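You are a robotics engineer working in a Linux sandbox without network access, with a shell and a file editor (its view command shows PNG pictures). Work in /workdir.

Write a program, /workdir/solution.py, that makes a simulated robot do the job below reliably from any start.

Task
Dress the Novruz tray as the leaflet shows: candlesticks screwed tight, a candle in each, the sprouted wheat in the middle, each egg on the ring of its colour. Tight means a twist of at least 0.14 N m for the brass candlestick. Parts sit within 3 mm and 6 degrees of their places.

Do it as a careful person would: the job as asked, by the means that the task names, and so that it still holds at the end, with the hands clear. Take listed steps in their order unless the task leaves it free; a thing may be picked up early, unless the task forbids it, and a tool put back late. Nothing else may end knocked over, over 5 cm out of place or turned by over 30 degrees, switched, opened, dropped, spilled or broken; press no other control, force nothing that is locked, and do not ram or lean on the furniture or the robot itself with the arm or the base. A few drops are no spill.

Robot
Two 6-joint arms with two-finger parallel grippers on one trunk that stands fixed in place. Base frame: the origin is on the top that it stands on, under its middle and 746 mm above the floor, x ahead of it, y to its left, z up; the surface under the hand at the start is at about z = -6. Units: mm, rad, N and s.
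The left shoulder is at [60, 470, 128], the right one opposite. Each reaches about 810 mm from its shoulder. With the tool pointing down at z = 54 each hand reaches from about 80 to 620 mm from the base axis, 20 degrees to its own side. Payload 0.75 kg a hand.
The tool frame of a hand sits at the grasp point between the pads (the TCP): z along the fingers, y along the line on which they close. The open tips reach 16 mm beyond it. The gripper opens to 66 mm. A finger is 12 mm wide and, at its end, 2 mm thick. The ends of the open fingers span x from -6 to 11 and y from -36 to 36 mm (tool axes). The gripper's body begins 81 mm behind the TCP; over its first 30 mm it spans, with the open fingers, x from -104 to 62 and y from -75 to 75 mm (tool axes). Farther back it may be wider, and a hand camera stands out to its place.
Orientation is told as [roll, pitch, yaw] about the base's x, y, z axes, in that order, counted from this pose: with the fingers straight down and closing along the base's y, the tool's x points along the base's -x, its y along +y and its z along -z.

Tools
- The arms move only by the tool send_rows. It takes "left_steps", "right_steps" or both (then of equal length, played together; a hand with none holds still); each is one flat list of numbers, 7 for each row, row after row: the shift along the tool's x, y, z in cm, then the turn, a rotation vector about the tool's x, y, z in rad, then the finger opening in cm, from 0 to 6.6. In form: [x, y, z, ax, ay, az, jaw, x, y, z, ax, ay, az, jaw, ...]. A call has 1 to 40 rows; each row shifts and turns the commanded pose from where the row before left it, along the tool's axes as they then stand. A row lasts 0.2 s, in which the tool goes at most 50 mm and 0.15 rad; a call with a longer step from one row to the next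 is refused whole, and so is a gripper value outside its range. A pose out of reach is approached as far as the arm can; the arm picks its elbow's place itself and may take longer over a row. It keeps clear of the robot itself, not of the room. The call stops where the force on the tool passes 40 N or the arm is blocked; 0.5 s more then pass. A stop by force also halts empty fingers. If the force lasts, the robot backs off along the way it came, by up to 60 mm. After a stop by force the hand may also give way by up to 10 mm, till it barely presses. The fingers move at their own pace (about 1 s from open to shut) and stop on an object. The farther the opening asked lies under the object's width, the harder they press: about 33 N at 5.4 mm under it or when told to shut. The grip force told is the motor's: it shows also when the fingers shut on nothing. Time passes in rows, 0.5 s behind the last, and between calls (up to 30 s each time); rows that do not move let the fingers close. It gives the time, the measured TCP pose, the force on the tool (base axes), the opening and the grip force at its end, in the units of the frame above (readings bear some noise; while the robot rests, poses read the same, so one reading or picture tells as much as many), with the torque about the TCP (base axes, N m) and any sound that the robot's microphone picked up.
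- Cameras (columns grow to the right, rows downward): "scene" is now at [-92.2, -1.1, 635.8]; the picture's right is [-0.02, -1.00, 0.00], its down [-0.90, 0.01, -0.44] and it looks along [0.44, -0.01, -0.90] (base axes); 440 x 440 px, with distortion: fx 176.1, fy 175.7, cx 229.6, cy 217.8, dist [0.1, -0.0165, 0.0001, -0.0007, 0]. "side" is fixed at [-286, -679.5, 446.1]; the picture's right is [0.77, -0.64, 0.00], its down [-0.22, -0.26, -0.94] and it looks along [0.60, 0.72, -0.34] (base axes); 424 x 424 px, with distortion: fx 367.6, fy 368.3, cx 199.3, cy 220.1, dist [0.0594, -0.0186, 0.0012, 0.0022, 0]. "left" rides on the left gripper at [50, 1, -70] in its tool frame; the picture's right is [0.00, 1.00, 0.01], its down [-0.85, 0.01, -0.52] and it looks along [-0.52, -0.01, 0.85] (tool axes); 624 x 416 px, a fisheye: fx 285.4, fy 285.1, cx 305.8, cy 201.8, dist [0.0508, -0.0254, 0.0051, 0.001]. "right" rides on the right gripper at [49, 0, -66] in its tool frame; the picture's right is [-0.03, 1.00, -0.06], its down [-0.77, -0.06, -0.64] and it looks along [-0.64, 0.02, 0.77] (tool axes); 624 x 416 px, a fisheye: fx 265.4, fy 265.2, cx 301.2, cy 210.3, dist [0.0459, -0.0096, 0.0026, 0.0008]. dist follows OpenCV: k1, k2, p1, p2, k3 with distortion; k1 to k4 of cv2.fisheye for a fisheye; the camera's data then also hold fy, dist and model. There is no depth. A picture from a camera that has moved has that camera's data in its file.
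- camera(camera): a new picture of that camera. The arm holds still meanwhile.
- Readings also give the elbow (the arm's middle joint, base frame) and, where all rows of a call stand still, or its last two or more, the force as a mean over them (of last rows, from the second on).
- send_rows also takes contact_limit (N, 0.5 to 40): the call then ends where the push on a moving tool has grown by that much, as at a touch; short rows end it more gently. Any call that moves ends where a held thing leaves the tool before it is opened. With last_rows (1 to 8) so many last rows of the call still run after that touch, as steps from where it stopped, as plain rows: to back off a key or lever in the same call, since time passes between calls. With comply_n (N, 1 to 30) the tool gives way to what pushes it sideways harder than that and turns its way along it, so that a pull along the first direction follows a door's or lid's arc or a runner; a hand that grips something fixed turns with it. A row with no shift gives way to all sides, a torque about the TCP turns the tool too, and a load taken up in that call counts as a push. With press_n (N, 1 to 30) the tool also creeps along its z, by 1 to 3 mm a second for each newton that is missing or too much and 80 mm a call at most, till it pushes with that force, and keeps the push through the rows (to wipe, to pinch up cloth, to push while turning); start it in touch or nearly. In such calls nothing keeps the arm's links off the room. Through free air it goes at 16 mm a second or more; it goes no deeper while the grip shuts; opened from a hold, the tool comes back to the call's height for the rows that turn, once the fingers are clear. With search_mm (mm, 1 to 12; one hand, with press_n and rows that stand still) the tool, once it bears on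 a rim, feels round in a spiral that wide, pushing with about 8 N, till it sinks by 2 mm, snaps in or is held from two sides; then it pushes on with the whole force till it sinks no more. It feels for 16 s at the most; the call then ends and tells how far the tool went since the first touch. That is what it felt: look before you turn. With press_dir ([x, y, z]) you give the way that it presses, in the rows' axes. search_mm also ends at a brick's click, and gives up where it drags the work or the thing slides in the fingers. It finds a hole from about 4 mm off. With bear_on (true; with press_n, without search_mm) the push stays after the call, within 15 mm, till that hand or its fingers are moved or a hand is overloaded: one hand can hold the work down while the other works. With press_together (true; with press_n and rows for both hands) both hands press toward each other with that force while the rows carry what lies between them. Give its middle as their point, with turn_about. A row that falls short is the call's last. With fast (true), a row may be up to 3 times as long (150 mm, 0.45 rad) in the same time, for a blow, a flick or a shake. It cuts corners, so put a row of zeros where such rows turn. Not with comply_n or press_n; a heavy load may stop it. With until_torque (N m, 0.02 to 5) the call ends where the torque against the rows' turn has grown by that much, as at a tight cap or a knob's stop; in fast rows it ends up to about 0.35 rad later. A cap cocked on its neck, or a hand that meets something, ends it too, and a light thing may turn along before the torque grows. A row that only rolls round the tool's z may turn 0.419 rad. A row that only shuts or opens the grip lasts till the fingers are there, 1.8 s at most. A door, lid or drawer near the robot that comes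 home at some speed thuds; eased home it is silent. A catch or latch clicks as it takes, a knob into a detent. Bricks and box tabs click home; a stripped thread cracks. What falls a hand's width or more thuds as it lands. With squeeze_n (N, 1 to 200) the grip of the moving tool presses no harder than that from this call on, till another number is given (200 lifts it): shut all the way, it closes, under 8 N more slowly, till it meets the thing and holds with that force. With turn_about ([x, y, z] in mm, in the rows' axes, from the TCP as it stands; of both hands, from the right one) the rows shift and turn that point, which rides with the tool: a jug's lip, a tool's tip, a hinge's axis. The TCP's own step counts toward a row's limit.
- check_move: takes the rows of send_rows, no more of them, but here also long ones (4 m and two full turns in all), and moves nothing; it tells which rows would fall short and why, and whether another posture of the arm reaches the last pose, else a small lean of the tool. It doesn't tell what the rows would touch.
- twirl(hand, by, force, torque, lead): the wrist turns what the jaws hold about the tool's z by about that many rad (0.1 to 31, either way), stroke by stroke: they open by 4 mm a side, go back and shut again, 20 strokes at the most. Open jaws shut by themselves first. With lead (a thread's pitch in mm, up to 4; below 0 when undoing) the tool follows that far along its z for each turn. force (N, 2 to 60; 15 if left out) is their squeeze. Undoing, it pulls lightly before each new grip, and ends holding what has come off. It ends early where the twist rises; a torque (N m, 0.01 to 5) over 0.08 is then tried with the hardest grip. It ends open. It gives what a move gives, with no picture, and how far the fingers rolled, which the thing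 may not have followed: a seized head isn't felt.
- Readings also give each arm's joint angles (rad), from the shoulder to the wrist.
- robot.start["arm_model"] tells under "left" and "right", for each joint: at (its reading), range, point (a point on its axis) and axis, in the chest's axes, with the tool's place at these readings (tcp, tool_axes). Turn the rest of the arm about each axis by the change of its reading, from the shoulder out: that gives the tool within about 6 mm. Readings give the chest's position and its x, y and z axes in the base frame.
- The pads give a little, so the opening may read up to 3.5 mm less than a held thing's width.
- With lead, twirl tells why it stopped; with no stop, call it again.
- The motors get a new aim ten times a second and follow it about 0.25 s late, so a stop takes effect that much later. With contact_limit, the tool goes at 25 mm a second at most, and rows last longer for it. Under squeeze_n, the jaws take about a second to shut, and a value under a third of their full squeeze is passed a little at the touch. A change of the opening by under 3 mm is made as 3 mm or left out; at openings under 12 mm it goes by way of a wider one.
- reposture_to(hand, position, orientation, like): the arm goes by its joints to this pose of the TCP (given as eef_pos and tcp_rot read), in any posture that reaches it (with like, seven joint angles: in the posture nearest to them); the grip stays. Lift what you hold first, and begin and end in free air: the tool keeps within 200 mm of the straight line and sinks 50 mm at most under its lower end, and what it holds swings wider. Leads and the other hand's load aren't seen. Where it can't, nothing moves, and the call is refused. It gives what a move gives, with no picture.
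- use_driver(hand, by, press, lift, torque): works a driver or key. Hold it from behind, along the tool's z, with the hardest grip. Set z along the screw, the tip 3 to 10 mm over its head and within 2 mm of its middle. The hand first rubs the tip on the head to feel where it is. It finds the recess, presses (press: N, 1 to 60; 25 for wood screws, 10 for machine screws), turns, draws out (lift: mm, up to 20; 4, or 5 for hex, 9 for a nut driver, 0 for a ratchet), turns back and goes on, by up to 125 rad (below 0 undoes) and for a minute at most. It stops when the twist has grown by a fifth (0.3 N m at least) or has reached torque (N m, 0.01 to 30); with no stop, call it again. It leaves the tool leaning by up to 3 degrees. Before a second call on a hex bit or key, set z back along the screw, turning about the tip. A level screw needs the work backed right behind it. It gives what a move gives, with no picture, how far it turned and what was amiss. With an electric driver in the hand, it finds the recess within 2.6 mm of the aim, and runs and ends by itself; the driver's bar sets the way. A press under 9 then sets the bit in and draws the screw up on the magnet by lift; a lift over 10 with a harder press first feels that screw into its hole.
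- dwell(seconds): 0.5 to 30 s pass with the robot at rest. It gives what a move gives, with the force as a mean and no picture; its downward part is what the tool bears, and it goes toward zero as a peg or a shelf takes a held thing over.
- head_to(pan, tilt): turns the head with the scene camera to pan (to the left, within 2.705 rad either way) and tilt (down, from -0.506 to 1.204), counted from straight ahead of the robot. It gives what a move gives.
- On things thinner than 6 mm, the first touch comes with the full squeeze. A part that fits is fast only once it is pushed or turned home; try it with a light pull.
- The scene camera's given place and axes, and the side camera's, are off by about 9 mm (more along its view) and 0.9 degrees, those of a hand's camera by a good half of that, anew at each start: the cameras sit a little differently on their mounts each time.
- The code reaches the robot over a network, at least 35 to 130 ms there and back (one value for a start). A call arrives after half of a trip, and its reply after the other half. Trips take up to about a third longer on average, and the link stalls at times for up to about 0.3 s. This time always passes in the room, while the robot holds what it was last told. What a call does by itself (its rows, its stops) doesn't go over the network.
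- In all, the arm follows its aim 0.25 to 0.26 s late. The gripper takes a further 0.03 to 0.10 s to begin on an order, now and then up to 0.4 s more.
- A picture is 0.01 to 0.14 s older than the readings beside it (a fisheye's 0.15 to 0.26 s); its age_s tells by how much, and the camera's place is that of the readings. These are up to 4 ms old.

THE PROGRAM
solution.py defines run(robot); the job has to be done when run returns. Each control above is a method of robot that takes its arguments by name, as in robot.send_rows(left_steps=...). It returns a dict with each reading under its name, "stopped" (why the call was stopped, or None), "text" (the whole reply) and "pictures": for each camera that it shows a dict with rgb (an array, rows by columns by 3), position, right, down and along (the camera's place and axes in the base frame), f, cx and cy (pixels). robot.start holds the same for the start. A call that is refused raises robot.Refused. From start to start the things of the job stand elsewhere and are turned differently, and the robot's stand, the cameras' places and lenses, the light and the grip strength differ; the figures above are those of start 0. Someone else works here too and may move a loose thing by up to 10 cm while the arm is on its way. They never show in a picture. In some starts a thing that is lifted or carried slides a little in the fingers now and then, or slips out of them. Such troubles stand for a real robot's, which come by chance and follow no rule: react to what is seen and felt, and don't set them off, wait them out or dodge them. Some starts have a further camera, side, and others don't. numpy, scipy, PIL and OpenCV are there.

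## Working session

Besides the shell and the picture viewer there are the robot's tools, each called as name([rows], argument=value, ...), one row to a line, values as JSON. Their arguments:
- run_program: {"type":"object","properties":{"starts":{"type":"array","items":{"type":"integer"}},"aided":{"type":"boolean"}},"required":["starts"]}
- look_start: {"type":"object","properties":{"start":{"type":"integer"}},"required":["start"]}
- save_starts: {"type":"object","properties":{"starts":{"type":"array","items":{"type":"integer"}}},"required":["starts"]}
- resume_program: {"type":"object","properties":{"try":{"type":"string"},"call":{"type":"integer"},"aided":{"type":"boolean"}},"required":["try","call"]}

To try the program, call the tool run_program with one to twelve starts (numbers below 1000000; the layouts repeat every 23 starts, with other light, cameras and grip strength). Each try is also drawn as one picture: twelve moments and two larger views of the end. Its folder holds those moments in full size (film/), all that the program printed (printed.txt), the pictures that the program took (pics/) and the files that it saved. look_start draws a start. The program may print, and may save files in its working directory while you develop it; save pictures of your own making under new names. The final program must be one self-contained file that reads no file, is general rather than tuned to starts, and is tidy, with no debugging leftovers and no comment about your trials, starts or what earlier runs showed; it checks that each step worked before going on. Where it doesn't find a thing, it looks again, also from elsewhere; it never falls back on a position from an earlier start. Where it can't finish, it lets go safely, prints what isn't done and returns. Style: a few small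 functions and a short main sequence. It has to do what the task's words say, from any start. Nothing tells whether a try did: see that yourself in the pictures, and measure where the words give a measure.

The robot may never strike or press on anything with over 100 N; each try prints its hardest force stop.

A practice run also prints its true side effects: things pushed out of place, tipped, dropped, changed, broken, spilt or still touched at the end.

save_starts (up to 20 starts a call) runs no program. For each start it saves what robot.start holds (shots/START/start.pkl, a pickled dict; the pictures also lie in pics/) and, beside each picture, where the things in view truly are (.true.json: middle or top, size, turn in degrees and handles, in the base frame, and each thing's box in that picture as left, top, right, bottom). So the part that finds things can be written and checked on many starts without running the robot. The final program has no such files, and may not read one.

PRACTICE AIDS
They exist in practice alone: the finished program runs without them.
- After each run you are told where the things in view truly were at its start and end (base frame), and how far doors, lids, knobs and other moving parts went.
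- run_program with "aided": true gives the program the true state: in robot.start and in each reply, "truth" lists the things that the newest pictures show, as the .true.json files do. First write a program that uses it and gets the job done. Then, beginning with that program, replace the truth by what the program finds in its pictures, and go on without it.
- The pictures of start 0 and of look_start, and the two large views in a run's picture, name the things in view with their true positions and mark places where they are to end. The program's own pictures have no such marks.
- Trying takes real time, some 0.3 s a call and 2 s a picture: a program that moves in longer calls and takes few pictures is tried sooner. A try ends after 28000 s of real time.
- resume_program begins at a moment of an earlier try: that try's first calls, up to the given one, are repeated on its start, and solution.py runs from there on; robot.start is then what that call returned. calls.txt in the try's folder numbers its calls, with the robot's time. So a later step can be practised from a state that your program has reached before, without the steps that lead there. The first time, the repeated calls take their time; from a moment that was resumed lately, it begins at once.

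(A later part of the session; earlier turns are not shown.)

```bash
cd /workdir && cat src/30_views.py
```

```text
# ---------------------------------------------------------------- pictures

# Hue, its tolerance and the least saturation.
HUES = {"red": (357, 15, 0.2), "yellow": (48, 13, 0.4), "green": (130, 40, 0.15), "blue": (228, 24, 0.25),
        "brass": (35, 11, 0.48), "grass": (110, 45, 0.15)}
# How far a fit may turn (degrees) and shift a model.
LOOSE, UPRIGHT, FLAT = (10, 10, 0.001, 5, 5, 5), (0.02, 0.02, 0.001, 5, 5, 3), (0.001, 0.001, 3, 10, 10, 0.02)
SNUG, SLIGHT = (0.5, 0.5, 0.001, 2, 2, 2), (0.05, 0.05, 0.1, 0.7, 0.7, 0.5)


def sample(image, uv):
    if not uv.size:
        return np.zeros(uv.shape[:2] + image.shape[2:])
    uv = np.float32(uv)
    return cv2.remap(image, uv[..., 0], uv[..., 1], cv2.INTER_LINEAR)


def hsv(rgb):
    return cv2.split(cv2.cvtColor(np.float32(rgb) / 255, cv2.COLOR_RGB2HSV))


class View:
    """A picture with its lens and the pose of its camera."""

    def __init__(self, picture):
        self.lens, self.rgb = picture, cv2.GaussianBlur(np.uint8(picture["rgb"]), (0, 0), 0.6)
        axes = np.array([picture[name] for name in ("right", "down", "along")]).T
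        self.pose = pose(Rotation.from_matrix(axes).as_matrix(), picture["position"])
        lab = cv2.GaussianBlur(cv2.cvtColor(np.float32(picture["rgb"]) / 255, cv2.COLOR_RGB2Lab), (0, 0), 0.6)
        _, s, v = hsv(self.rgb)
        self.channels = np.dstack([lab, 100 * s * v / (v + 0.03)])
        row, column = np.indices(v.shape) - (np.reshape(v.shape, (2, 1, 1)) - 1) / 2
        self.clear = np.float32(np.minimum(row.max() - abs(row), column.max() - np.hypot(column, row * self.fisheye)) - 1)

    @property
    def fisheye(self):
        return self.lens["model"] == "fisheye"

    def project(self, points, camera=None):
        x, y, z = np.moveaxis(apply(inv(self.pose if camera is None else camera), points), -1, 0)
        k = self.lens["dist"]
        if self.fisheye:
            r = np.hypot(x, y) + 1e-9
            t = np.arctan2(r, z)
            gain = t * np.polyval([*k[3::-1], 1], np.minimum(t * t, 2)) / r
            u, v = x * gain, y * gain
        else:
            x, y = x / np.maximum(z, 1), y / np.maximum(z, 1)
            r = np.minimum(x * x + y * y, 4)
            gain = np.polyval([k[4], k[1], k[0], 1], r)
            u = x * gain + 2 * k[2] * x * y + k[3] * (r + 2 * x * x)
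            v = y * gain + 2 * k[3] * x * y + k[2] * (r + 2 * y * y)
        return np.stack([self.lens["f"] * u + self.lens["cx"], self.lens["fy"] * v + self.lens["cy"]], -1)

    def tint(self, colour, uv):
        """How much the picture has the named colour at these pixels, from 0 to 1."""
        hue, width, pale = HUES[colour]
        h, s, v = hsv(sample(self.rgb, uv))
        off = np.square(((h - hue + 540) % 360 - 180) / width)
        return np.exp(-np.minimum(off * off, 30)) * np.clip((s - pale) / 0.25, 0, 1) * np.clip((v * s - 0.04) / 0.04, 0, 1)

    def without(self, clouds):
        """The same view, blind where the clouds of points stand in it."""
        view, shown = copy.copy(self), np.uint8(self.clear > 0)
        for cloud in clouds:
            cv2.fillConvexPoly(shown, cv2.convexHull(np.int32(self.project(cloud))), 0)
        view.clear = cv2.distanceTransform(shown, cv2.DIST_L2, 3)
        return view

    def match(self, model, T, reach, slip=0):
        """Pair the edge points of a model at T with the picture's edges up to reach pixels away."""
        points, tangents, striped = model.edges(apply(inv(T), self.pose[:3, 3]))
        uv = self.project(apply(T, points))
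        along = unit(self.project(apply(T, points + 0.1 * tangents)) - uv)
        uv, across = uv + slip, along[:, ::-1] * [1, -1]
        steps = np.arange(-reach - 2.5, reach + 2.6, 0.5)
        line = uv[:, None] + steps[:, None] * across[:, None]
        colours = sum(sample(self.channels, line + side * along[:, None]) for side in (-1.2, 0, 1.2)) / 3
        white = colours[..., 0] - norm(colours[..., 1:])
        strength = np.where(striped[:, None], white[:, 3:-3] - (white[:, 6:] + white[:, :-6]) / 2,
                            norm((colours[:, 4:-2] - colours[:, 2:-4]) * model.weights))
        before, here, after, steps = strength[:, :-2], strength[:, 1:-1], strength[:, 2:], steps[4:-4]
        peak = (here >= before) & (here > after) & (here > np.maximum(2, 0.3 * here.max(1, keepdims=True)))
        merit = np.sqrt(peak * abs(here)) * np.exp(-0.75 * (steps / reach) ** 2)
        offsets = steps + 0.25 * (before - after) / np.minimum(before - 2 * here + after, -1e-6)
        offset = np.take_along_axis(offsets, merit.argmax(1)[:, None], 1)
        shown = sample(self.clear, uv[None])[0] > reach + 1.5
        keep = shown & peak.any(1)
        return Match(self, points[keep], (uv + offset * across)[keep], across[keep], shown.sum(), len(shown))


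class Match:
    """Model points with the picture edges they belong to."""

    def __init__(self, view, points, targets, across, shown, total):
        self.view, self.points, self.targets, self.across = view, points, targets, across
        self.shown, self.total = shown, total

    def misses(self, T, camera=None):
        return np.sum((self.view.project(apply(T, self.points), camera) - self.targets) * self.across, 1)


def solve(misses, x, spread, noise, rounds, trust=0.1):
    """Robust Gauss-Newton steps on pixel misses, with x expected within spread of zero."""
    for _ in range(rounds):
        miss = misses(x)
        slope = np.array([misses(x + step) - miss for step in np.diag(spread) * 1e-3]).T * 1e3
        step = np.zeros(len(x))
        for _ in range(3):
            weighted = slope.T * (trust / (noise ** 2 + (miss + slope @ step) ** 2))
            step = -np.linalg.solve(weighted @ slope + np.eye(len(x)), weighted @ miss + x / spread)
        x = x + step * spread
    return x


def fit(model, T, views, reaches, spread, least=1):
    """Move a model from T onto the edges in the views; gives its pose and its support.

    The support is the share found of the edge points that should show, or of least points if that is more.
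    Each of several views may be shifted by a pixel or two, since its camera's pose is not exact.
    """
    spread = np.r_[spread, [0.12 if len(views) > 1 else 0.001] * 2 * len(views)]
    x = np.zeros(len(spread))
    for reach in reaches:
        matches = [view.match(model, T @ nudge(x), reach, slip) for view, slip in zip(views, x[6:].reshape(-1, 2))]

        def misses(x):
            moved = T @ nudge(x)
            return np.concatenate([m.misses(moved) + m.across @ slip for m, slip in zip(matches, x[6:].reshape(-1, 2))])

        x = solve(misses, x, spread, reach / 5, 1, 1.0)
    expected = max(sum(match.shown for match in matches), min(0.5 * matches[0].total, 100), least)
    return T @ nudge(x), np.sum(abs(misses(x)) < 0.8) / expected


def overhead(views, xs, ys, z, measure):
    """Maps of the level plane at height z: what measure(view, pixels) gives, averaged over the views."""
    total, weight = 0, 0.03
    points = grid(xs, ys, [z]).reshape(len(xs), len(ys), 3)
    for view in views:
        uv, steep = view.project(points), unit(view.pose[:3, 3] - points)[..., 2].clip(0)
        share = (sample(view.clear, uv) > 3) * steep ** (4 if len(views) > 1 else 0)
        total, weight = total + share * np.array(measure(view, uv)), weight + share
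    return np.float32(total / weight)


def evidence(colour, view, uv):
    """Edges, by their doubled direction, and a colour."""
    shades = sample(view.channels, uv) * np.float32([0.5, 0.7, 0.7, 0.7])
    slope = cv2.Sobel(shades, -1, 0, 1) + 1j * cv2.Sobel(shades, -1, 1, 0)
    edge = np.sum(slope ** 2, -1) / (np.sum(abs(slope) ** 2, -1) + 300)
    return edge.real, edge.imag, view.tint(colour, uv) if colour else 0 * edge.real


def covered(view, uv):
    """How unlike the bare, grey table the picture is at these pixels, from 0 to 1."""
    rgb = sample(view.rgb, uv)
    _, s, v = hsv(rgb)
    shades = np.log(rgb + 8.0)
    shades -= np.median(shades[(s < 0.3) & (v > 0.25)], 0)
    light = shades.mean(-1)
    return np.clip(norm(shades - light[..., None]) / 0.2 + (-0.3 - light).clip(0) / 0.6 - 0.3, 0, 1)


def broad(image, radius):
    """What is left of a map without the patches that are smaller than radius, in cells."""
    return cv2.morphologyEx(image, cv2.MORPH_OPEN, cv2.getStructuringElement(cv2.MORPH_ELLIPSE, (int(radius) * 2 + 1,) * 2))


def stencil(model, R, cell):
    """What a model turned by R should look like in the evidence maps."""
    points, tangents, striped = model.edges(inv(R) @ (400 * Z))
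    points, tangents, cloud = points @ R.T, unit(tangents @ R.T), model.cloud @ R.T
    near = abs(points[:, 2]) < 25
    half = int(abs(cloud[:, :2]).max() / cell) + 6
    edge, body = np.zeros((2 * half + 1,) * 2, complex), np.zeros((2 * half + 1,) * 2, bool)
    np.add.at(edge, tuple(np.int32(points[near, :2].T / cell + half + 0.5)), -(tangents[near] @ [1, 1j, 0]) ** 2)
    body[tuple(np.int32(cloud[model.cloud[:, 2] > model.plain, :2].T / cell + half + 0.5))] = True
    edge, body = ndimage.gaussian_filter(edge, 0.8) / max(near.sum(), 1), ndimage.binary_closing(body, iterations=2)
    beside = ndimage.binary_dilation(body, iterations=5) & ~ndimage.binary_dilation(body, iterations=2)
    return np.float32([edge.real, edge.imag, body / body.sum() - 0.7 * beside / beside.sum()])


def spot(model, colour, views, floor, extent, headings, cell):
    """Scored poses of a model that rests within extent of the origin of floor, whose scale it takes; best first."""
    xs, ys = (np.arange(m - e, m + e, cell) for m, e in zip(floor[:2, 3], extent))
    found, maps = [], {}
    for lean, height in model.rests:
        z = floor[2, 3] + size(floor) * height
        if z not in maps:
            maps[z] = overhead(views, xs, ys, z, functools.partial(evidence, colour))
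            maps[z][2] -= broad(maps[z][2], 38 / cell)
        for heading in headings[:None if lean or len(model.parts) > 1 else 1]:
            R = size(floor) * rot(heading * Z) @ rot(np.radians(lean) * Y)
            score = sum(cv2.filter2D(m, -1, k, borderType=cv2.BORDER_CONSTANT) for m, k in zip(maps[z], stencil(model, R, cell)))
            peaks = (score == cv2.dilate(score, np.ones((9, 9)))) & (score > max(0.5 * score.max(), 0.02))
            found += [(score[i, j], pose(R, [xs[i], ys[j], z])) for i, j in np.argwhere(peaks)]
    return sorted(found, key=lambda entry: -entry[0])


def distinct(found, places, turns):
    """The best few turns at each of the best few places among scored poses."""
    groups = []
    for score, T in found:
        group = next((group for group in groups if norm(group[0][1][:2, 3] - T[:2, 3]) < 22), [])
        if not group and len(groups) < places:
            groups.append(group)
        if len(group) < turns and all(norm(T[:3, 2] - other[:3, 2]) + norm(T[:3, 1] - other[:3, 1]) > 0.6 for _, other in group):
            group.append((score, T))
    return groups


def best_views(views, point, count):
    """The views that show a point best: near, from above and clear of the fingers."""
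    def worth(view):
        ray = view.pose[:3, 3] - point
        return min(sample(view.clear, view.project(point)[None, None]).item(), 25) * ray[2] / norm(ray) ** 2

    return sorted(views, key=worth, reverse=True)[:count]


def tinted(model, colour, T, views):
    """How much of a model at T has its colour in the views."""
    points = apply(T, 0.7 * model.cloud[model.cloud[:, 2] > model.plain][::7])
    shown = [sample(view.clear, view.project(points)[None]) > 2 for view in views]
    tints = [view.tint(colour, view.project(points)[None]) for view in views]
    return np.sum(np.multiply(shown, tints)) / (np.sum(shown) + 1)


def polish(model, T, views, reaches=(11, 8, 6, 4, 3, 2, 2)):
    """Fit a model closely, also from leaning poses, lest it stays on the wrong rim or stripe."""
    least = 1 + 0.9 * sum(view.match(model, T, reaches[-1]).shown for view in views)
    T, support = fit(model, T, views, reaches, SNUG, least)
    while support < 0.85:
        leaning = [T @ nudge([*lean, 0, 0, 0]) for lean in (0 * Z, *13 * level(around(5)), *26 * level(around(7)))]
        other, better = max((fit(model, guess, views, reaches, LOOSE, least) for guess in leaning), key=SECOND)
        if better < support + 0.06:
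            break
        T, support = other, better
    return T, support


def spot_tray(view, middle, extent, scales=np.arange(0.85, 1.16, 0.05)):
    """A rough pose of the tray, scale included, from the pattern of its coloured rings."""
    xs, ys = (np.arange(m - extent, m + extent, 3.0) for m in middle[:2])
    r = norm(grid(*[np.arange(-42, 43, 3)] * 2)).reshape(29, 29)
    ring, beside = (r > 16) & (r < 28), (r < 11) | ((r > 33) & (r < 42))
    kernel = ring / ring.sum() - beside / beside.sum()
    uv = view.project(grid(xs, ys, [middle[2] + 14])).reshape(len(xs), len(ys), 2)
    maps = [cv2.filter2D(view.tint(colour, uv), -1, kernel) for colour in RINGS]
    best = (-1, None)
    for scale, heading in itertools.product(scales, around(120)):
        R = scale * rot(heading * Z)
        score = sum(np.roll(m, -np.int32(np.round((R @ at)[:2] / 3)), (0, 1)) for m, at in zip(maps, RINGS.values()))
        i, j = np.unravel_index(score.argmax(), score.shape)
        if score[i, j] > best[0]:
            best = (score[i, j], pose(R, [xs[i], ys[j], middle[2]]))
    return best[1]


def fit_tray(views, T, spread=(5, 5, 5, 20, 20, 20)):
    T, _ = fit(TRAY_OUTLINE, T, views, (10, 8, 6, 4), spread)
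    return fit(TRAY, T, views, (4, 3, 2, 1.5), spread)
```

```bash
cd /workdir && cat src/40_arm.py src/45_moving.py
```

```text
# ---------------------------------------------------------------- arms

UPPER_ARM, FOREARM, HAND = 305.94, 300.0, 199.7
GAZE = np.array([-0.55, 0, 0.835])  # from a hand's camera to its pads
JOINT_LOW = np.array([-2.9, -0.9, 0.36, -2.0, 0.3, -2.9])
JOINT_HIGH = np.array([2.9, 1.36, 2.75, 2.0, 2.1, 2.9])
# How far the joint zeros, the arm's stand and the camera's mount may be off.
ERROR_SPREAD = np.r_[np.radians([1.5, 1, 1.2, 3, 2, 1.5]), [0.5, 0.5, 0.01, 3, 3, 0.3], [0.3, 0.3, 0.3, 4, 4, 4]]


def forward(shoulder, q):
    """Tool poses for joint angles (waist, upper arm, elbow, forearm roll, wrist pitch, wrist roll)."""
    upper = Rotation.from_euler("ZY", q[..., :2])
    fore = upper * Rotation.from_rotvec(q[..., 2:3] * Y)
    tool = fore * Rotation.from_euler("ZYZ", q[..., 3:])
    return pose(tool.as_matrix(), shoulder + UPPER_ARM * upper.apply(Z) + FOREARM * fore.apply(Z) + HAND * tool.apply(Z))


def inverse(shoulder, T, bend=0.0):
    """Joint angles for tool poses; where one is out of reach, the elbow's angle is bend."""
    x, y, z = np.moveaxis(T[..., :3, 3] - HAND * T[..., :3, 2] - shoulder, -1, 0)
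    cosine = (x * x + y * y + z * z - UPPER_ARM ** 2 - FOREARM ** 2) / (2 * UPPER_ARM * FOREARM)
    elbow = np.arccos(np.clip(cosine, -1, np.cos(bend)))
    waist = np.arctan2(y, x)
    upper = np.arctan2(np.hypot(x, y), z) - np.arctan2(FOREARM * np.sin(elbow), UPPER_ARM + FOREARM * np.cos(elbow))
    M = Rotation.from_euler("ZY", np.stack([waist, upper + elbow], -1)).inv().as_matrix() @ T[..., :3, :3]
    return np.stack([waist, upper, elbow, np.arctan2(M[..., 1, 2], M[..., 0, 2]),
                     np.arccos(np.clip(M[..., 2, 2], -1, 1)), np.arctan2(M[..., 2, 1], -M[..., 2, 0])], -1)


def in_range(q, beyond=0.0):
    return np.all((q > JOINT_LOW - beyond) & (q < JOINT_HIGH + beyond), -1)


def finger_points(gap):
    """Points on either finger, in the tool frame."""
    sections = [(-22, 24, 33), (-26, 33, 33), (-21, 25, 29), (-8, 14, 10), (-2, 8.5, 2)]
    heights = [16, 12, 7, 1, -6, -15, -26, -38, -50, -65]
    finger = np.vstack([grid([low, (low + high) / 2, high], gap / 2 + np.linspace(0, thick, 2 + int(thick / 20)), [z])
                        for z, (low, high, thick) in zip(heights, blend(heights, [-81, -50, -38, 0, 16], sections))])
    return finger, finger * [1, -1, 1]


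@functools.lru_cache(40)
def hand_points(gap):
    """Points on the whole hand, in the tool frame."""
    rail = grid([-30, -15, 0, 15, 30], np.linspace(-75, 75, 11), [-81, -107])
    bracket = np.vstack([grid([x], [-23, 0, 23], [z]) for x, z in
                         [(-46, -90), (-61, -90), (-76, -90), (-92, -90), (-112, -100), (-122, -122), (-95, -150)]])
    wrist = revolve(grid([42], np.linspace(-230, -125, 6)), 12)
    return np.vstack([*finger_points(gap), rail, bracket, grid([38, 50, 62], [-8, 8], [-70, -93]), wrist])


def lead(q, way):
    """How far the aim of the soft, sticky joints has to run ahead of q while they move that way."""
    far = (UPPER_ARM * np.sin(q[..., 1:2]) + FOREARM * np.sin(q[..., 1:2] + q[..., 2:3]) - 250) / 290
    sag = [0, -8, -7, 1, -1, 0] + far * [0, -14.5, 0, 0, 0, 0]
    friction = [5.3, 5, 4.3, 3, 2.7, 2.5] + far.clip(0) * [0, 9.5, 0, 0, 0, 0]
    return (sag + way * friction) / 1000


class Arm:
    """One arm. Joint angles q are as the motors read them; poses are true ones, by way of the calibration."""

    def __init__(self, robot, side):
        self.robot, self.side, self.sign = robot, side, 1 if side == "left" else -1
        self.shoulder = np.add(robot.start["chest position"], robot.start["arm_model"][side]["point"][1])
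        self.errors = np.zeros(len(ERROR_SPREAD))
        self.read(robot.start)
        self.aim, self.adrift, self.jaw, self.load = self.q, True, 66.0, np.zeros((0, 3))
        self.way, self.trim = np.ones(6), np.zeros(6)
        self.mount = inv(forward(self.shoulder, self.q)) @ View(robot.start["pictures"][side]).pose

    def read(self, reply):
        R = Rotation.from_euler("xyz", reply[self.side + "_tcp_rot"]).as_matrix() @ DOWN
        self.q = inverse(self.shoulder, pose(R, reply[self.side + "_eef_pos"]))
        self.gap, self.readings = reply[self.side + "_finger_gap"], list(reply[self.side + "_joint angles"])
        return reply

    def base(self):
        foot = self.shoulder * [1, 1, 0]
        return shift(foot) @ nudge(self.errors[6:12]) @ shift(-foot)

    def tool(self, q=None):
        return self.base() @ forward(self.shoulder, (self.q if q is None else q) + self.errors[:6])

    def joints(self, T):
        return inverse(self.shoulder, inv(self.base()) @ T, 0.34 + self.errors[2]) - self.errors[:6]

    def camera(self):
        return self.mount @ nudge(self.errors[12:])

    def outline(self, q, gap):
        """Points on the hand, its load and the forearm, for rows of joint angles."""
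        T = self.tool(q)
        along = Rotation.from_euler("ZY", np.c_[q[:, 0], q[:, 1] + q[:, 2]]).as_matrix()
        forearm = apply(pose(along, T[:, :3, 3] - HAND * T[:, :3, 2]), grid([28], [-28, 0, 28], np.arange(-180, 0, 20)))
        return np.concatenate([apply(T, np.vstack([hand_points(gap), self.load])), forearm], 1)

    def look(self):
        """A picture by the hand's camera, taken once the arm has come to rest."""
        for _ in range(4):
            view = View(self.robot.camera(camera=self.side)["pictures"][self.side])
            before, self.q = self.q, inverse(self.shoulder, view.pose @ inv(self.mount))
            dbg('creep', (self.q - before) * 1000)
            if abs(self.q - before).max() < 0.003:
                break
        view.arm, view.q, view.pose = self, self.q, self.tool() @ self.camera()
        return view

    def past_fingers(self, view):
        return view.without(apply(self.tool(), finger) for finger in finger_points(self.gap))

    def aimed(self, eye, target, heading, lean):
        """Tool poses that put the camera at eye and show target lean rad off the fingers' direction."""
        R = rot(np.multiply.outer(heading, Z)) @ DOWN
        R = swing(R @ [-np.sin(lean), 0, np.cos(lean)], unit(target - eye)) @ R
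        return pose(R, eye - R @ self.camera()[:3, 3])

    def line(self, q, step):
        """Joint angles along a straight shift of the tool from q, as far as the joints allow."""
        q = self.joints(shift(np.linspace(0, step, 3 + int(norm(step) / 25))) @ self.tool(q))
        return q.clip(JOINT_LOW - 0.04, JOINT_HIGH + 0.04)

    def rows(self, path, pace, rest):
        """Rows for send_rows that ease the arm along a path of joint angles, pace mm a row at most."""
        aims = [self.aim]
        for a, b in zip([self.q, *path], path):
            self.way = np.where(abs(b - a) > 0.0015, np.sign(b - a), self.way)
            q = np.linspace(a, b, 30)
            aims += list(q + lead(q, self.way) + self.trim)
        T = forward(self.shoulder, np.array(aims))
        steps = inv(T[:-1]) @ T[1:]
        run = np.r_[0, np.cumsum(np.maximum(norm(steps[:, :3, 3]) / pace, norm(rotvec(steps[:, :3, :3])) * 330 / pace))]
        speeds = np.array([0.2])
        while speeds.sum() < run[-1]:
            ramp = np.minimum(0.2 + 0.4 * np.arange(len(speeds) + 1), 1)
            speeds = np.minimum(ramp, ramp[::-1])
        T = forward(self.shoulder, blend(np.r_[0, np.cumsum(speeds) / speeds.sum(), [1] * rest] * run[-1], run, aims))
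        steps = inv(T[:-1]) @ T[1:]
        self.aim = aims[-1]
        return np.c_[steps[:, :3, 3] / 10, rotvec(steps[:, :3, :3]), np.full(len(steps), self.jaw / 10)]

    def call(self, control, **arguments):
        """Use one of the robot's controls; gives what stopped it, if anything."""
        try:
            reply = self.read(control(**arguments))
        except self.robot.Refused as refusal:
            return str(refusal)
        return reply["stopped"] or next((name for name in reply if "out of reach" in name), None)

    def send(self, rows, **options):
        return self.call(self.robot.send_rows, **{self.side + "_steps": np.ravel(rows).tolist()}, **options)

    def follow(self, path, pace=46, rest=0):
        rows = self.rows(path, pace, rest)
        for first in range(0, len(rows), 40):
            trouble = self.send(rows[first:first + 40])
            if trouble:
                self.aim, self.adrift = self.q, True
                raise Setback(trouble)
        dbg('LEAD', self.side, len(rows), *np.round(np.r_[self.q, self.aim - self.q, path[-1] - self.q] * 1000, 1), *self.way)

    def anchor(self):
        """Make sure of the commanded pose again, after calls that shift it by themselves."""
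        T = forward(self.shoulder, self.aim)
        orientation = Rotation.from_matrix(T[:3, :3] @ DOWN).as_euler("xyz")
        self.adrift = self.call(self.robot.reposture_to, hand=self.side, position=T[:3, 3].tolist(),
                                orientation=orientation.tolist(), like=self.readings)

    def ease(self, *poses, pace=7):
        """Take the tool slowly through poses near by."""
        path = self.joints(np.array(poses))
        short = norm((self.tool(path) - poses)[:, :3, 3]).max()
        if short > 1 or abs(path - self.q).max() > 0.8 or not in_range(path, 0.15).all():
            raise Setback("the pose is out of reach")
        self.follow(path, pace)

    def settle(self, T, point=Z, tolerance=np.inf):
        """Ease the tool to T through free air, correcting till a point that rides with it lies within tolerance."""
        for attempt in range(5):
            self.ease(T)
            lag = self.joints(T) - self.q
            if abs(lag + self.trim).max() > 0.05:
                self.trim *= 0
                raise Setback("something holds the arm up")
            self.trim = np.clip(self.trim + 0.6 * lag, -0.025, 0.025)
            miss = apply(self.tool(), point) - apply(T, point)
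            dbg('settle', miss, (self.q - self.joints(T)) * 1000)
            if norm(miss * [1, 1, 0.4]) < tolerance * (1 + 0.2 * attempt):
                break

    def stay(self):
        """Aim at where the arm is, so that it leans on nothing."""
        self.way = np.zeros(6)
        self.follow([self.q])

    def roll(self, by, torque):
        """Turn the wrist, slowly, till the twist has grown by torque; tells whether it has."""
        stopped = self.send([[0, 0, 0, 0, 0, by / 40, self.jaw / 10]] * 40, until_torque=torque)
        self.aim = self.q if stopped else self.aim + [0, 0, 0, 0, 0, by]
        self.adrift = self.adrift or stopped
        dbg('roll', by, self.q[5], self.gap, REC.last)
        if stopped and "torque" not in stopped:
            raise Setback(stopped)
        return bool(stopped)

    def grip(self, jaw, squeeze=200):
        self.jaw = jaw
        self.send([[0, 0, 0, 0, 0, 0, jaw / 10]] * 3, squeeze_n=squeeze)
        dbg('grip', jaw, self.gap)


# ---------------------------------------------------------------- moving clear of things


class Relief:
    """A height map of all that stands on the table."""

    CELL, CORNER, CELLS = 2.0, np.array([-200, -760]), (500, 760)
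    MARGINS = np.float32([-6, -2, 0, 2, 4, 6, 10, 16, 28])

    def __init__(self, points, floor):
        top = np.full(self.CELLS, floor, np.float32)
        np.maximum.at(top, self.cells(points), points[:, 2])
        self.top = cv2.morphologyEx(top, cv2.MORPH_CLOSE, np.ones((3, 3)))
        layers = []
        for margin in self.MARGINS:
            span = np.arange(-abs(margin), abs(margin) + 1, self.CELL)
            disc = np.uint8(np.hypot(span, span[:, None]) <= abs(margin) + 0.5)
            layers.append((cv2.dilate if margin > 0 else cv2.erode)(self.top, disc))
        self.layers = np.stack(layers, -1)

    def cells(self, points):
        index = np.clip(np.int32((points[..., :2] - self.CORNER) / self.CELL + 0.5), 0, np.subtract(self.CELLS, 1))
        return index[..., 0], index[..., 1]

    def clearance(self, points):
        return np.minimum(np.float32(points[..., 2:]) - self.layers[self.cells(points)], self.MARGINS).max(-1)

    def risk(self, arm, q, gap, room=28):
        """How near the arm comes to things: 0 with room at the fingertips and more further up, 1 at a touch."""
        points = arm.outline(q, gap)
        wanted = np.minimum(room + 0.16 * norm(points[0] - apply(arm.tool(q[0]), 16 * Z)), 28)
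        return (1 - np.maximum(self.clearance(points), -12) / wanted).max(1).clip(0)

    def screened(self, eyes, target):
        """The share of the target's surroundings that is hidden from each eye."""
        ends = target + 15 * level(around(5))[:, None] + 8 * Z
        rays = ends + unit(eyes[:, None, None] - ends) * np.arange(20, 260, 8)[:, None]
        return (rays[..., 2] < self.top[self.cells(rays)]).any(2).mean(1)


# Swerves of waist, upper arm and elbow in the middle of a route.
ARCHES = [(0, 0, 0), (0, -0.3, 0.15), (0, -0.35, 0.5), (0, -0.7, 0.8), (0, 0, -0.3), (0.35, -0.2, 0.1), (-0.35, -0.2, 0.1)]


def routes(arm, goal):
    """Paths of joint angles that go up, across and down, each with its detour."""
    heights = (0, 30, 70, 130, 220)
    ups, downs = ([arm.line(q, height * Z) for height in heights] for q in (arm.q, goal))
    share = np.linspace(0, 1, 10 + int(abs(goal - arm.q).max() * 14))[:, None]
    for (rise, up), (fall, down), arch in itertools.product(zip(heights, ups), zip(heights, downs), ARCHES):
        across = up[-1] + share * (down[-1] - up[-1]) + np.sin(np.pi * share) * [*arch, 0, 0, 0]
        across = across.clip(JOINT_LOW - 0.04, JOINT_HIGH + 0.04)
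        path = np.vstack([up[1:], across[1:-1], down[:0:-1], goal])
        if not rise + fall or abs(np.diff(path, axis=0)).max() < 0.6:
            yield (rise + fall) / 100 + 3 * norm(arch), across, path


def travel(arm, goal, relief, rest=0):
    """Go to joint angles by the shortest route that keeps clear of things."""
    best = (None, np.inf)
    for detour, across, path in sorted(routes(arm, goal), key=FIRST):
        if detour < best[1]:
            risk = relief.risk(arm, across, arm.gap)
            best = min(best, (path, detour + 12 * risk.max() ** 2 + 8 * risk.mean()), key=SECOND)
    dbg('travel', best[1])
    arm.trim *= np.exp(-3 * abs(goal - arm.q).max())
    arm.follow(best[0], rest=rest)
    if arm.adrift and relief.risk(arm, arm.q[None], arm.gap)[0] == 0 and arm.tool()[2, 3] > 110:
        arm.anchor()
        arm.trim *= 0


def vantage(arm, target, distance, relief, screens, taken, axis):
    """Joint angles for a clear picture of target, unlike the views already taken and not along an axis."""
    zenith, azimuth, stretch, heading = grid([0.1, 0.3, 0.5, 0.75], around(8), [1, 1.25, 1.6], around(12)).T
    ways = np.sin(zenith)[:, None] * level(azimuth) + np.cos(zenith)[:, None] * Z
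    eyes = target + ways * distance * stretch[:, None]
    q = arm.joints(arm.aimed(eyes, target, heading, 0.25))
    cost = 0.5 * abs(q - arm.q).max(1) + 3 * zenith ** 2 + 2 * stretch + 100 * ~in_range(q)
    cost += 8 * np.maximum(abs(ways @ axis) - 0.7, 0) / 0.3
    for view in taken:
        cost += 5 * np.maximum(0.65 - angle(ways, view.pose[:3, 3] - target), 0)
    best = np.argsort(cost)[:400]
    cost = cost[best] + 8 * relief.risk(arm, q[best], arm.gap) + 4 * screens.screened(eyes[best], target)
    return q[best[cost.argmin()]]
```

```bash
cd /workdir && cat src/50_calib.py src/60_table.py
```

```text
# ---------------------------------------------------------------- calibration

# Camera places: share of the way from shoulder to tray, offset forward, height, turn of the hand.
TRAY_VIEWS = [(0.44, 130, 260, 1.0), (0.84, -60, 320, 0.8), (0.89, -70, 200, 0.8), (0.67, 120, 330, -0.2),
              (0.93, 60, 190, -0.5), (0.97, 100, 200, -1.8), (0.45, 130, 270, -1.9), (0.45, -30, 320, -0.6)]


def calibrate(arms, sightings, tray):
    """Find the errors of both arms, and the tray's pose and size, from edge matches of the tray."""
    count = len(ERROR_SPREAD)

    def adopt(x):
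        arms[0].errors, arms[1].errors = x[:count], x[count:2 * count]
        for match in sightings:
            match.view.pose = match.view.arm.tool(match.view.q) @ match.view.arm.camera()
        return tray @ nudge([0, 0, *x[-5:-1]]) @ np.diag([1 + x[-1]] * 3 + [1])

    def misses(x):
        T = adopt(x)
        return np.concatenate([match.misses(T) for match in sightings])

    x, spread = np.zeros(2 * count + 5), np.r_[ERROR_SPREAD, ERROR_SPREAD, 5, 20, 20, 8, 0.1]
    for noise in (8, 2, 0.5):
        x = solve(misses, x, spread, noise, 2)
    return adopt(x), np.array([np.median(abs(match.misses(adopt(x)))) for match in sightings])


def sight_tray(arm, tray, relief):
    """Picture the tray from all round."""
    middle, sightings = tray[:3, 3], []
    way = (middle - arm.shoulder) * [1, 1, 0]
    for share, ahead, height, turn in TRAY_VIEWS:
        eyes = (arm.shoulder * [1, 1, 0] + unit(way) * share * min(norm(way), 540)
                + np.cross(Z, unit(way)) * arm.sign * ahead + height * Z + np.outer(range(5), [-25, 0, 20]))
        q = arm.joints(arm.aimed(eyes, middle, np.full(5, np.arctan2(way[1], way[0]) + arm.sign * turn), 0.3))
        for q in q[in_range(q) & (relief.risk(arm, q, arm.gap) == 0)][:1]:
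            travel(arm, q, relief, rest=1)
            view = arm.past_fingers(arm.look())
            seen, support = fit_tray([view], spot_tray(view, middle, 200))
            dbg('sight', support)
            if support > 0.5:
                sightings.append(view.match(TRAY, seen, 1.5))
    return sightings


# ---------------------------------------------------------------- the table and what lies on it


class Thing:
    """A thing on the table; its pose carries its scale, and is None while it is not known."""

    def __init__(self, name, model, colour=None):
        self.name, self.model, self.colour, self.pose, self.placed = name, model, colour, None, False
        self.loose = model is STICK

    def cloud(self):
        return apply(self.pose, self.model.cloud)


def pillar(x, y, radius, height):
    points = grid(*[np.arange(-radius, radius + 1, 3)] * 2, [height])
    return points[norm(points[:, :2]) <= radius] + [x, y, 0]


ROBOT = np.vstack([pillar(0, 0, 30, 700), pillar(0, 0, 58, 25), pillar(60, 470, 75, 400), pillar(60, -470, 75, 400),
                   grid(np.arange(-150, 178, 3), np.r_[-578:-362:3, 364:580:3], [14])])


class Table:
    """The arms and all that is known of the table."""

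    def __init__(self, robot):
        self.robot, self.arms = robot, [Arm(robot, side) for side in ("left", "right")]
        self.tray, self.leaflet = Thing("tray", TRAY), Thing("leaflet", LEAFLET)
        self.stand, self.board = Thing("egg stand", STAND), Thing("candle board", BOARD)
        self.sticks = [Thing("candlestick", STICK, "brass") for _ in STUDS]
        self.candles = [Thing("candle", CANDLE, "red") for _ in STUDS]
        self.eggs = [Thing(colour + " egg", EGG, colour) for colour in RINGS]
        self.wheat = Thing("sprouted wheat", POT, "grass")
        self.things = [*self.eggs, self.wheat, *self.candles, *self.sticks]
        self.clutter, self.views = grid(np.arange(100, 520, 3), np.arange(-500, 500, 3), [135]), []
        self.active = self.arms[0]

    def others(self, thing):
        return [other for other in self.things if other is not thing and other.pose is not None]

    def relief(self, without=None):
        """The height map, perhaps without one thing; the clutter, whose height is a guess, then slopes down to it."""
        fixtures = [fixture for fixture in (self.tray, self.leaflet, self.stand, self.board) if fixture.pose is not None]
        clutter, floor = self.clutter.copy(), self.tray.pose[2, 3]
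        if without:
            away = norm((clutter - without.pose[:3, 3])[:, :2]) - without.model.parts[0].top
            clutter[:, 2] = np.minimum(clutter[:, 2], floor + np.maximum(away - 12, 2))
        return Relief(np.vstack([ROBOT, clutter, *map(Thing.cloud, fixtures + self.others(without))]), floor)

    def unhidden(self, view, thing, point):
        """The view without the other things that stand nearer to its camera than a point."""
        eye = view.pose[:3, 3]
        return view.without(other.cloud()[::5] for other in self.others(thing) if norm(other.pose[:3, 3] - eye) < norm(point - eye))

    def floor(self, x, y):
        """A place on the table top, as a pose with the things' scale."""
        return pose(size(self.tray.pose) * np.eye(3), [x, y, self.tray.pose[2, 3]])

    def park(self, arm):
        home = arm.joints(pose(DOWN, [300, arm.sign * 480, 240]))
        if abs(home - arm.q).max() > 0.15:
            travel(arm, home, self.relief())

    def use(self, arm):
        """Make room for one arm."""
        self.park(self.arms[arm is self.arms[0]])
        self.active = arm
        return arm

    def picture(self, target, distance, taken=(), thing=None):
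        near = norm((target - self.active.shoulder)[:2]) < 600
        arm, relief = self.use(self.active if near else self.arms[int(target[1] < 0)]), self.relief()
        screens, axis = (self.relief(thing), unit(thing.pose[:3, 2])) if thing else (relief, 0 * Z)
        travel(arm, vantage(arm, target, distance, relief, screens, taken, axis), relief, rest=1)
        return arm.past_fingers(arm.look())

    def on_tray(self, T):
        return norm(apply(inv(self.tray.pose), T[:3, 3])[:2]) < TRAY_RADIUS - 10

    def tray_as_seen(self, views, spread=SLIGHT):
        """The tray's pose as it shows in views from close by; where it is hidden, a tight candlestick tells it."""
        load = [thing.cloud()[::5] for thing in self.others(None)]
        T, support = fit_tray([view.without(load) for view in views], self.tray.pose, spread)
        dbg('tray', (T - self.tray.pose)[:3, 3], support); shot(self.tray, T, views)
        for stick in self.sticks:
            if support < 0.3 and not stick.loose:
                shown = [self.unhidden(view, stick, stick.pose[:3, 3]) for view in views]
                seen, support = fit(STICK, stick.pose, shown, (8, 6, 4, 3, 2), SLIGHT)
                dbg('by stick', (seen - stick.pose)[:3, 3], support); shot(stick, seen, views)
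                T = seen @ inv(stick.pose) @ self.tray.pose
        if support < 0.3 or apart(T, self.tray.pose) > 8:
            raise Setback("the tray is not where it was")
        return T

    def move_tray(self, T):
        """Note a new pose of the tray; what stands on it goes with it."""
        for thing in self.others(None):
            if self.on_tray(thing.pose):
                thing.pose = T @ inv(self.tray.pose) @ thing.pose
        self.tray.pose = T


def find_tray(table):
    """Look for the tray from above."""
    before, views = table.tray.pose, []
    for _ in range(4):
        views.append(table.picture(before[:3, 3], 290, views))
        found = []
        for T in (before, spot_tray(views[-1], before[:3, 3], 240, [size(before)])):
            load = [apply(T @ inv(before), thing.cloud()[::5]) for thing in table.things if thing.placed]
            found.append(fit_tray([views[-1].without(load)], T, FLAT))
        T, support = max(found, key=SECOND)
        dbg('find_tray', (T - before)[:3, 3], [round(float(s), 2) for _, s in found]); shot(table.tray, T, views[-1:])
        if support > 0.5:
            return table.move_tray(T)
    raise Setback("the tray is nowhere to be seen")


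def find_fixture(fixture, views, floor, extent, headings, spread=FLAT):
    groups = distinct(spot(fixture.model, None, views, floor, extent, headings, 4.0), 6, 4)
    fits = [fit(fixture.model, T, best_views(views, T[:3, 3] * [1, 1, 0], 4), (8, 6, 4, 3, 2, 2), spread)
            for group in groups for _, T in group]
    fixture.pose, support = max(fits, key=SECOND, default=(fixture.pose, 0))
    dbg(fixture.name, support, fixture.pose[:3, 3])


def find_clutter(table):
    """Points on top of whatever else lies about; the far end of the table, which shows poorly, counts as taken."""
    xs, ys, z = np.arange(170, 720, 3.0), np.arange(-740, 740, 3.0), table.tray.pose[2, 3]
    points, table.clutter = grid(xs, ys, [z]), ROBOT[:1]
    known = table.relief().clearance(points + Z).reshape(len(xs), len(ys)) < 1
    patches = np.uint8((overhead(table.views, xs, ys, z + 15, covered) > 0.4) & ~known)
    heaps = ndimage.binary_dilation(broad(patches, 6), iterations=2, mask=patches) | (xs[:, None] > 510)
    height = np.minimum(12 * ndimage.distance_transform_edt(heaps), 85).ravel()
    return (points + height[:, None] * Z)[height > 0]


def rate(table, thing, T, support, views):
    """How likely a fit is the thing: by its edges, by its colour and by not being sunk in the table or tray."""
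    sunk = table.tray.pose[2, 3] + TRAY_FLOOR * table.on_tray(T) - apply(T, thing.model.cloud)[:, 2].min()
    return support * min(1, 2 * tinted(thing.model, thing.colour, T, views)) * np.interp(sunk, [4, 10], [1, 0.3])


def candidates(table, thing, views, floor, extent, places):
    """Poses that a thing may have, each with a rating up to 1; best first."""
    taken = cKDTree(np.vstack([apply(other.pose, 0.5 * other.model.cloud[::9]) for other in table.others(thing)] + [ROBOT[:1]]))
    found = spot(thing.model, thing.colour, views, floor, extent, around(24), 2.0)
    rated = []
    for group in distinct([entry for entry in found if taken.query(entry[1][:3, 3])[0] > 14], places, 5):
        near = best_views(views, group[0][1][:3, 3], 4)
        T, _ = max((fit(thing.model, T, near, (6, 4, 3), freedom(thing, T)) for _, T in group), key=SECOND)
        T, support = fit(thing.model, T, near, (4, 3, 2), freedom(thing, T))
        rated.append((T, rate(table, thing, T, support, near)))
    return sorted(rated, key=SECOND, reverse=True)


def freedom(thing, T):
    """Things with a flat foot stand straight, if they stand."""
    return UPRIGHT if thing.model is not EGG and tilt(T) < 0.5 else LOOSE


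def survey(table):
    """Picture the whole table, and note the fixtures, the clothes and every thing that shows clearly."""
    table.views = []
    for arm in table.arms:
        for x, y in [(130, 420), (290, 420), (450, 400), (450, 220), (330, 40), (290, 220), (130, 160)]:
            table.views.append(table.picture(np.array([x, arm.sign * y, 0]), 340))
    whole = table.floor(310, 0), (320, 600)
    find_fixture(table.stand, table.views, *whole, around(72)[:18])
    find_fixture(table.board, table.views, *whole, around(72))
    for thing in table.things:
        if thing.pose is None:
            found = candidates(table, thing, table.views, *whole, 8)
            thing.pose = next((T for T, rating in found if rating > 0.4), None)
            dbg('survey', thing.name, [(T[:3, 3].round().tolist(), round(float(r), 2)) for T, r in found[:3]], truly(table, thing))
    table.clutter = find_clutter(table)


def best_fit(table, thing, guesses, views):
    """The best close fit of a thing from guessed poses, with its rating; an egg is tried either way round."""
    if thing.model is EGG:
        guesses = [*guesses, *(guess @ nudge([180, 0, 0, 0, 0, -2.4]) for guess in guesses)]
    fits = [polish(thing.model, guess, views) for guess in guesses]
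    return max(((T, rate(table, thing, T, support, views)) for T, support in fits), key=SECOND)


def inspect(table, thing, T):
    """Look closely for a thing where it should have the pose T; gives the views if it is there or near."""
    before, views = thing.pose, []
    for _ in range(3):
        expected = thing.pose = T
        for _ in range(2):
            view = table.picture(T[:3, 3], 150 + thing.model.parts[0].top, views[-1:], thing)
            views = [*views[-1:], table.unhidden(view, thing, T[:3, 3])]
        T, rating = best_fit(table, thing, [T], views)
        if rating < 0.6:
            found = candidates(table, thing, views, table.floor(*expected[:2, 3]), (150, 150), 3)
            T, rating = best_fit(table, thing, [expected, *map(FIRST, found[:2])], views)
        dbg('inspect', thing.name, T[:3, 3], tilt(T), rating, truly(table, thing, T)); shot(thing, T, views)
        sideways = min(abs(unit(view.pose[:3, 3] - T[:3, 3]) @ unit(T[:3, 2])) for view in views) < 0.85
        if rating > 0.45 and sideways and apart(T, expected) < 45:
            thing.pose = T
            return views
        if rating < 0.25:
            break
    thing.pose = before
    return []


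def locate(table, thing):
    """Find a thing's exact pose: where it was last seen, or else anywhere on the table."""
    views = thing.pose is not None and inspect(table, thing, thing.pose)
    if views:
        return views
    for fresh in (False, True):
        if fresh:
            survey(table)
        for T, rating in candidates(table, thing, table.views, table.floor(310, 0), (320, 600), 8)[:3]:
            views = rating > 0.25 and inspect(table, thing, T)
            if views:
                return views
    raise Setback("it is nowhere to be seen")


def spot_leaflet(table, view):
    """Find the leaflet that stands behind the tray, roughly, in a view of the scene camera."""
    behind = shift([table.tray.pose[0, 3] + 350, 40, -5])
    find_fixture(table.leaflet, [view], behind, (220, 480), np.radians(np.arange(-15, 16, 3)), (1, 1, 5, 25, 25, 12))


def fit_leaflet(table):
    """Find the leaflet's exact place in the survey's views."""
    T = table.leaflet.pose
    T = pose(swing(T[:3, 2], Z) @ T[:3, :3], [*T[:2, 3], table.tray.pose[2, 3] + 265])
    near = best_views(table.views, apply(T, [-141, 0, -265]), 5)
    guesses = [T @ nudge(x) for x in grid([0], [0], [-4, 0, 4], [-20, -7, 7], [-15, 0, 15], [0])]
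    table.leaflet.pose, _ = max((fit(LEAFLET, guess, near, (8, 6, 4, 3, 2), FLAT) for guess in guesses), key=SECOND)
    dbg('leaflet', _, truly(table, table.leaflet, table.leaflet.pose @ shift([-45, 0, -132.5])))


def get_bearings(table):
    """Find the tray and the leaflet, calibrate both arms on the tray and survey the table."""
    view = View(table.robot.start["pictures"]["scene"])
    table.tray.pose = spot_tray(view, [290, 20, -5], 280)
    table.clutter = table.clutter[abs(table.clutter[:, 1] - table.tray.pose[1, 3]) > 170]
    spot_leaflet(table, view)
    table.leaflet.pose = shift(-25 * X) @ table.leaflet.pose
    table.park(table.arms[0])
    sightings = sum((sight_tray(table.use(arm), table.tray.pose, table.relief()) for arm in table.arms[::-1]), [])
    table.tray.pose, misses = calibrate(table.arms, sightings, table.tray.pose)
    dbg('calibrated', table.tray.pose[:3, 3], size(table.tray.pose) * 270, misses)
    table.park(table.arms[0])
    view = View(table.robot.camera(camera="scene")["pictures"]["scene"])
    seen = spot_tray(view, table.tray.pose[:3, 3], 200)
    view.pose[:3, :3] = swing(*(T[:3, 3] - view.pose[:3, 3] for T in (seen, table.tray.pose))) @ view.pose[:3, :3]
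    spot_leaflet(table, view)
    survey(table)
    fit_leaflet(table)
```

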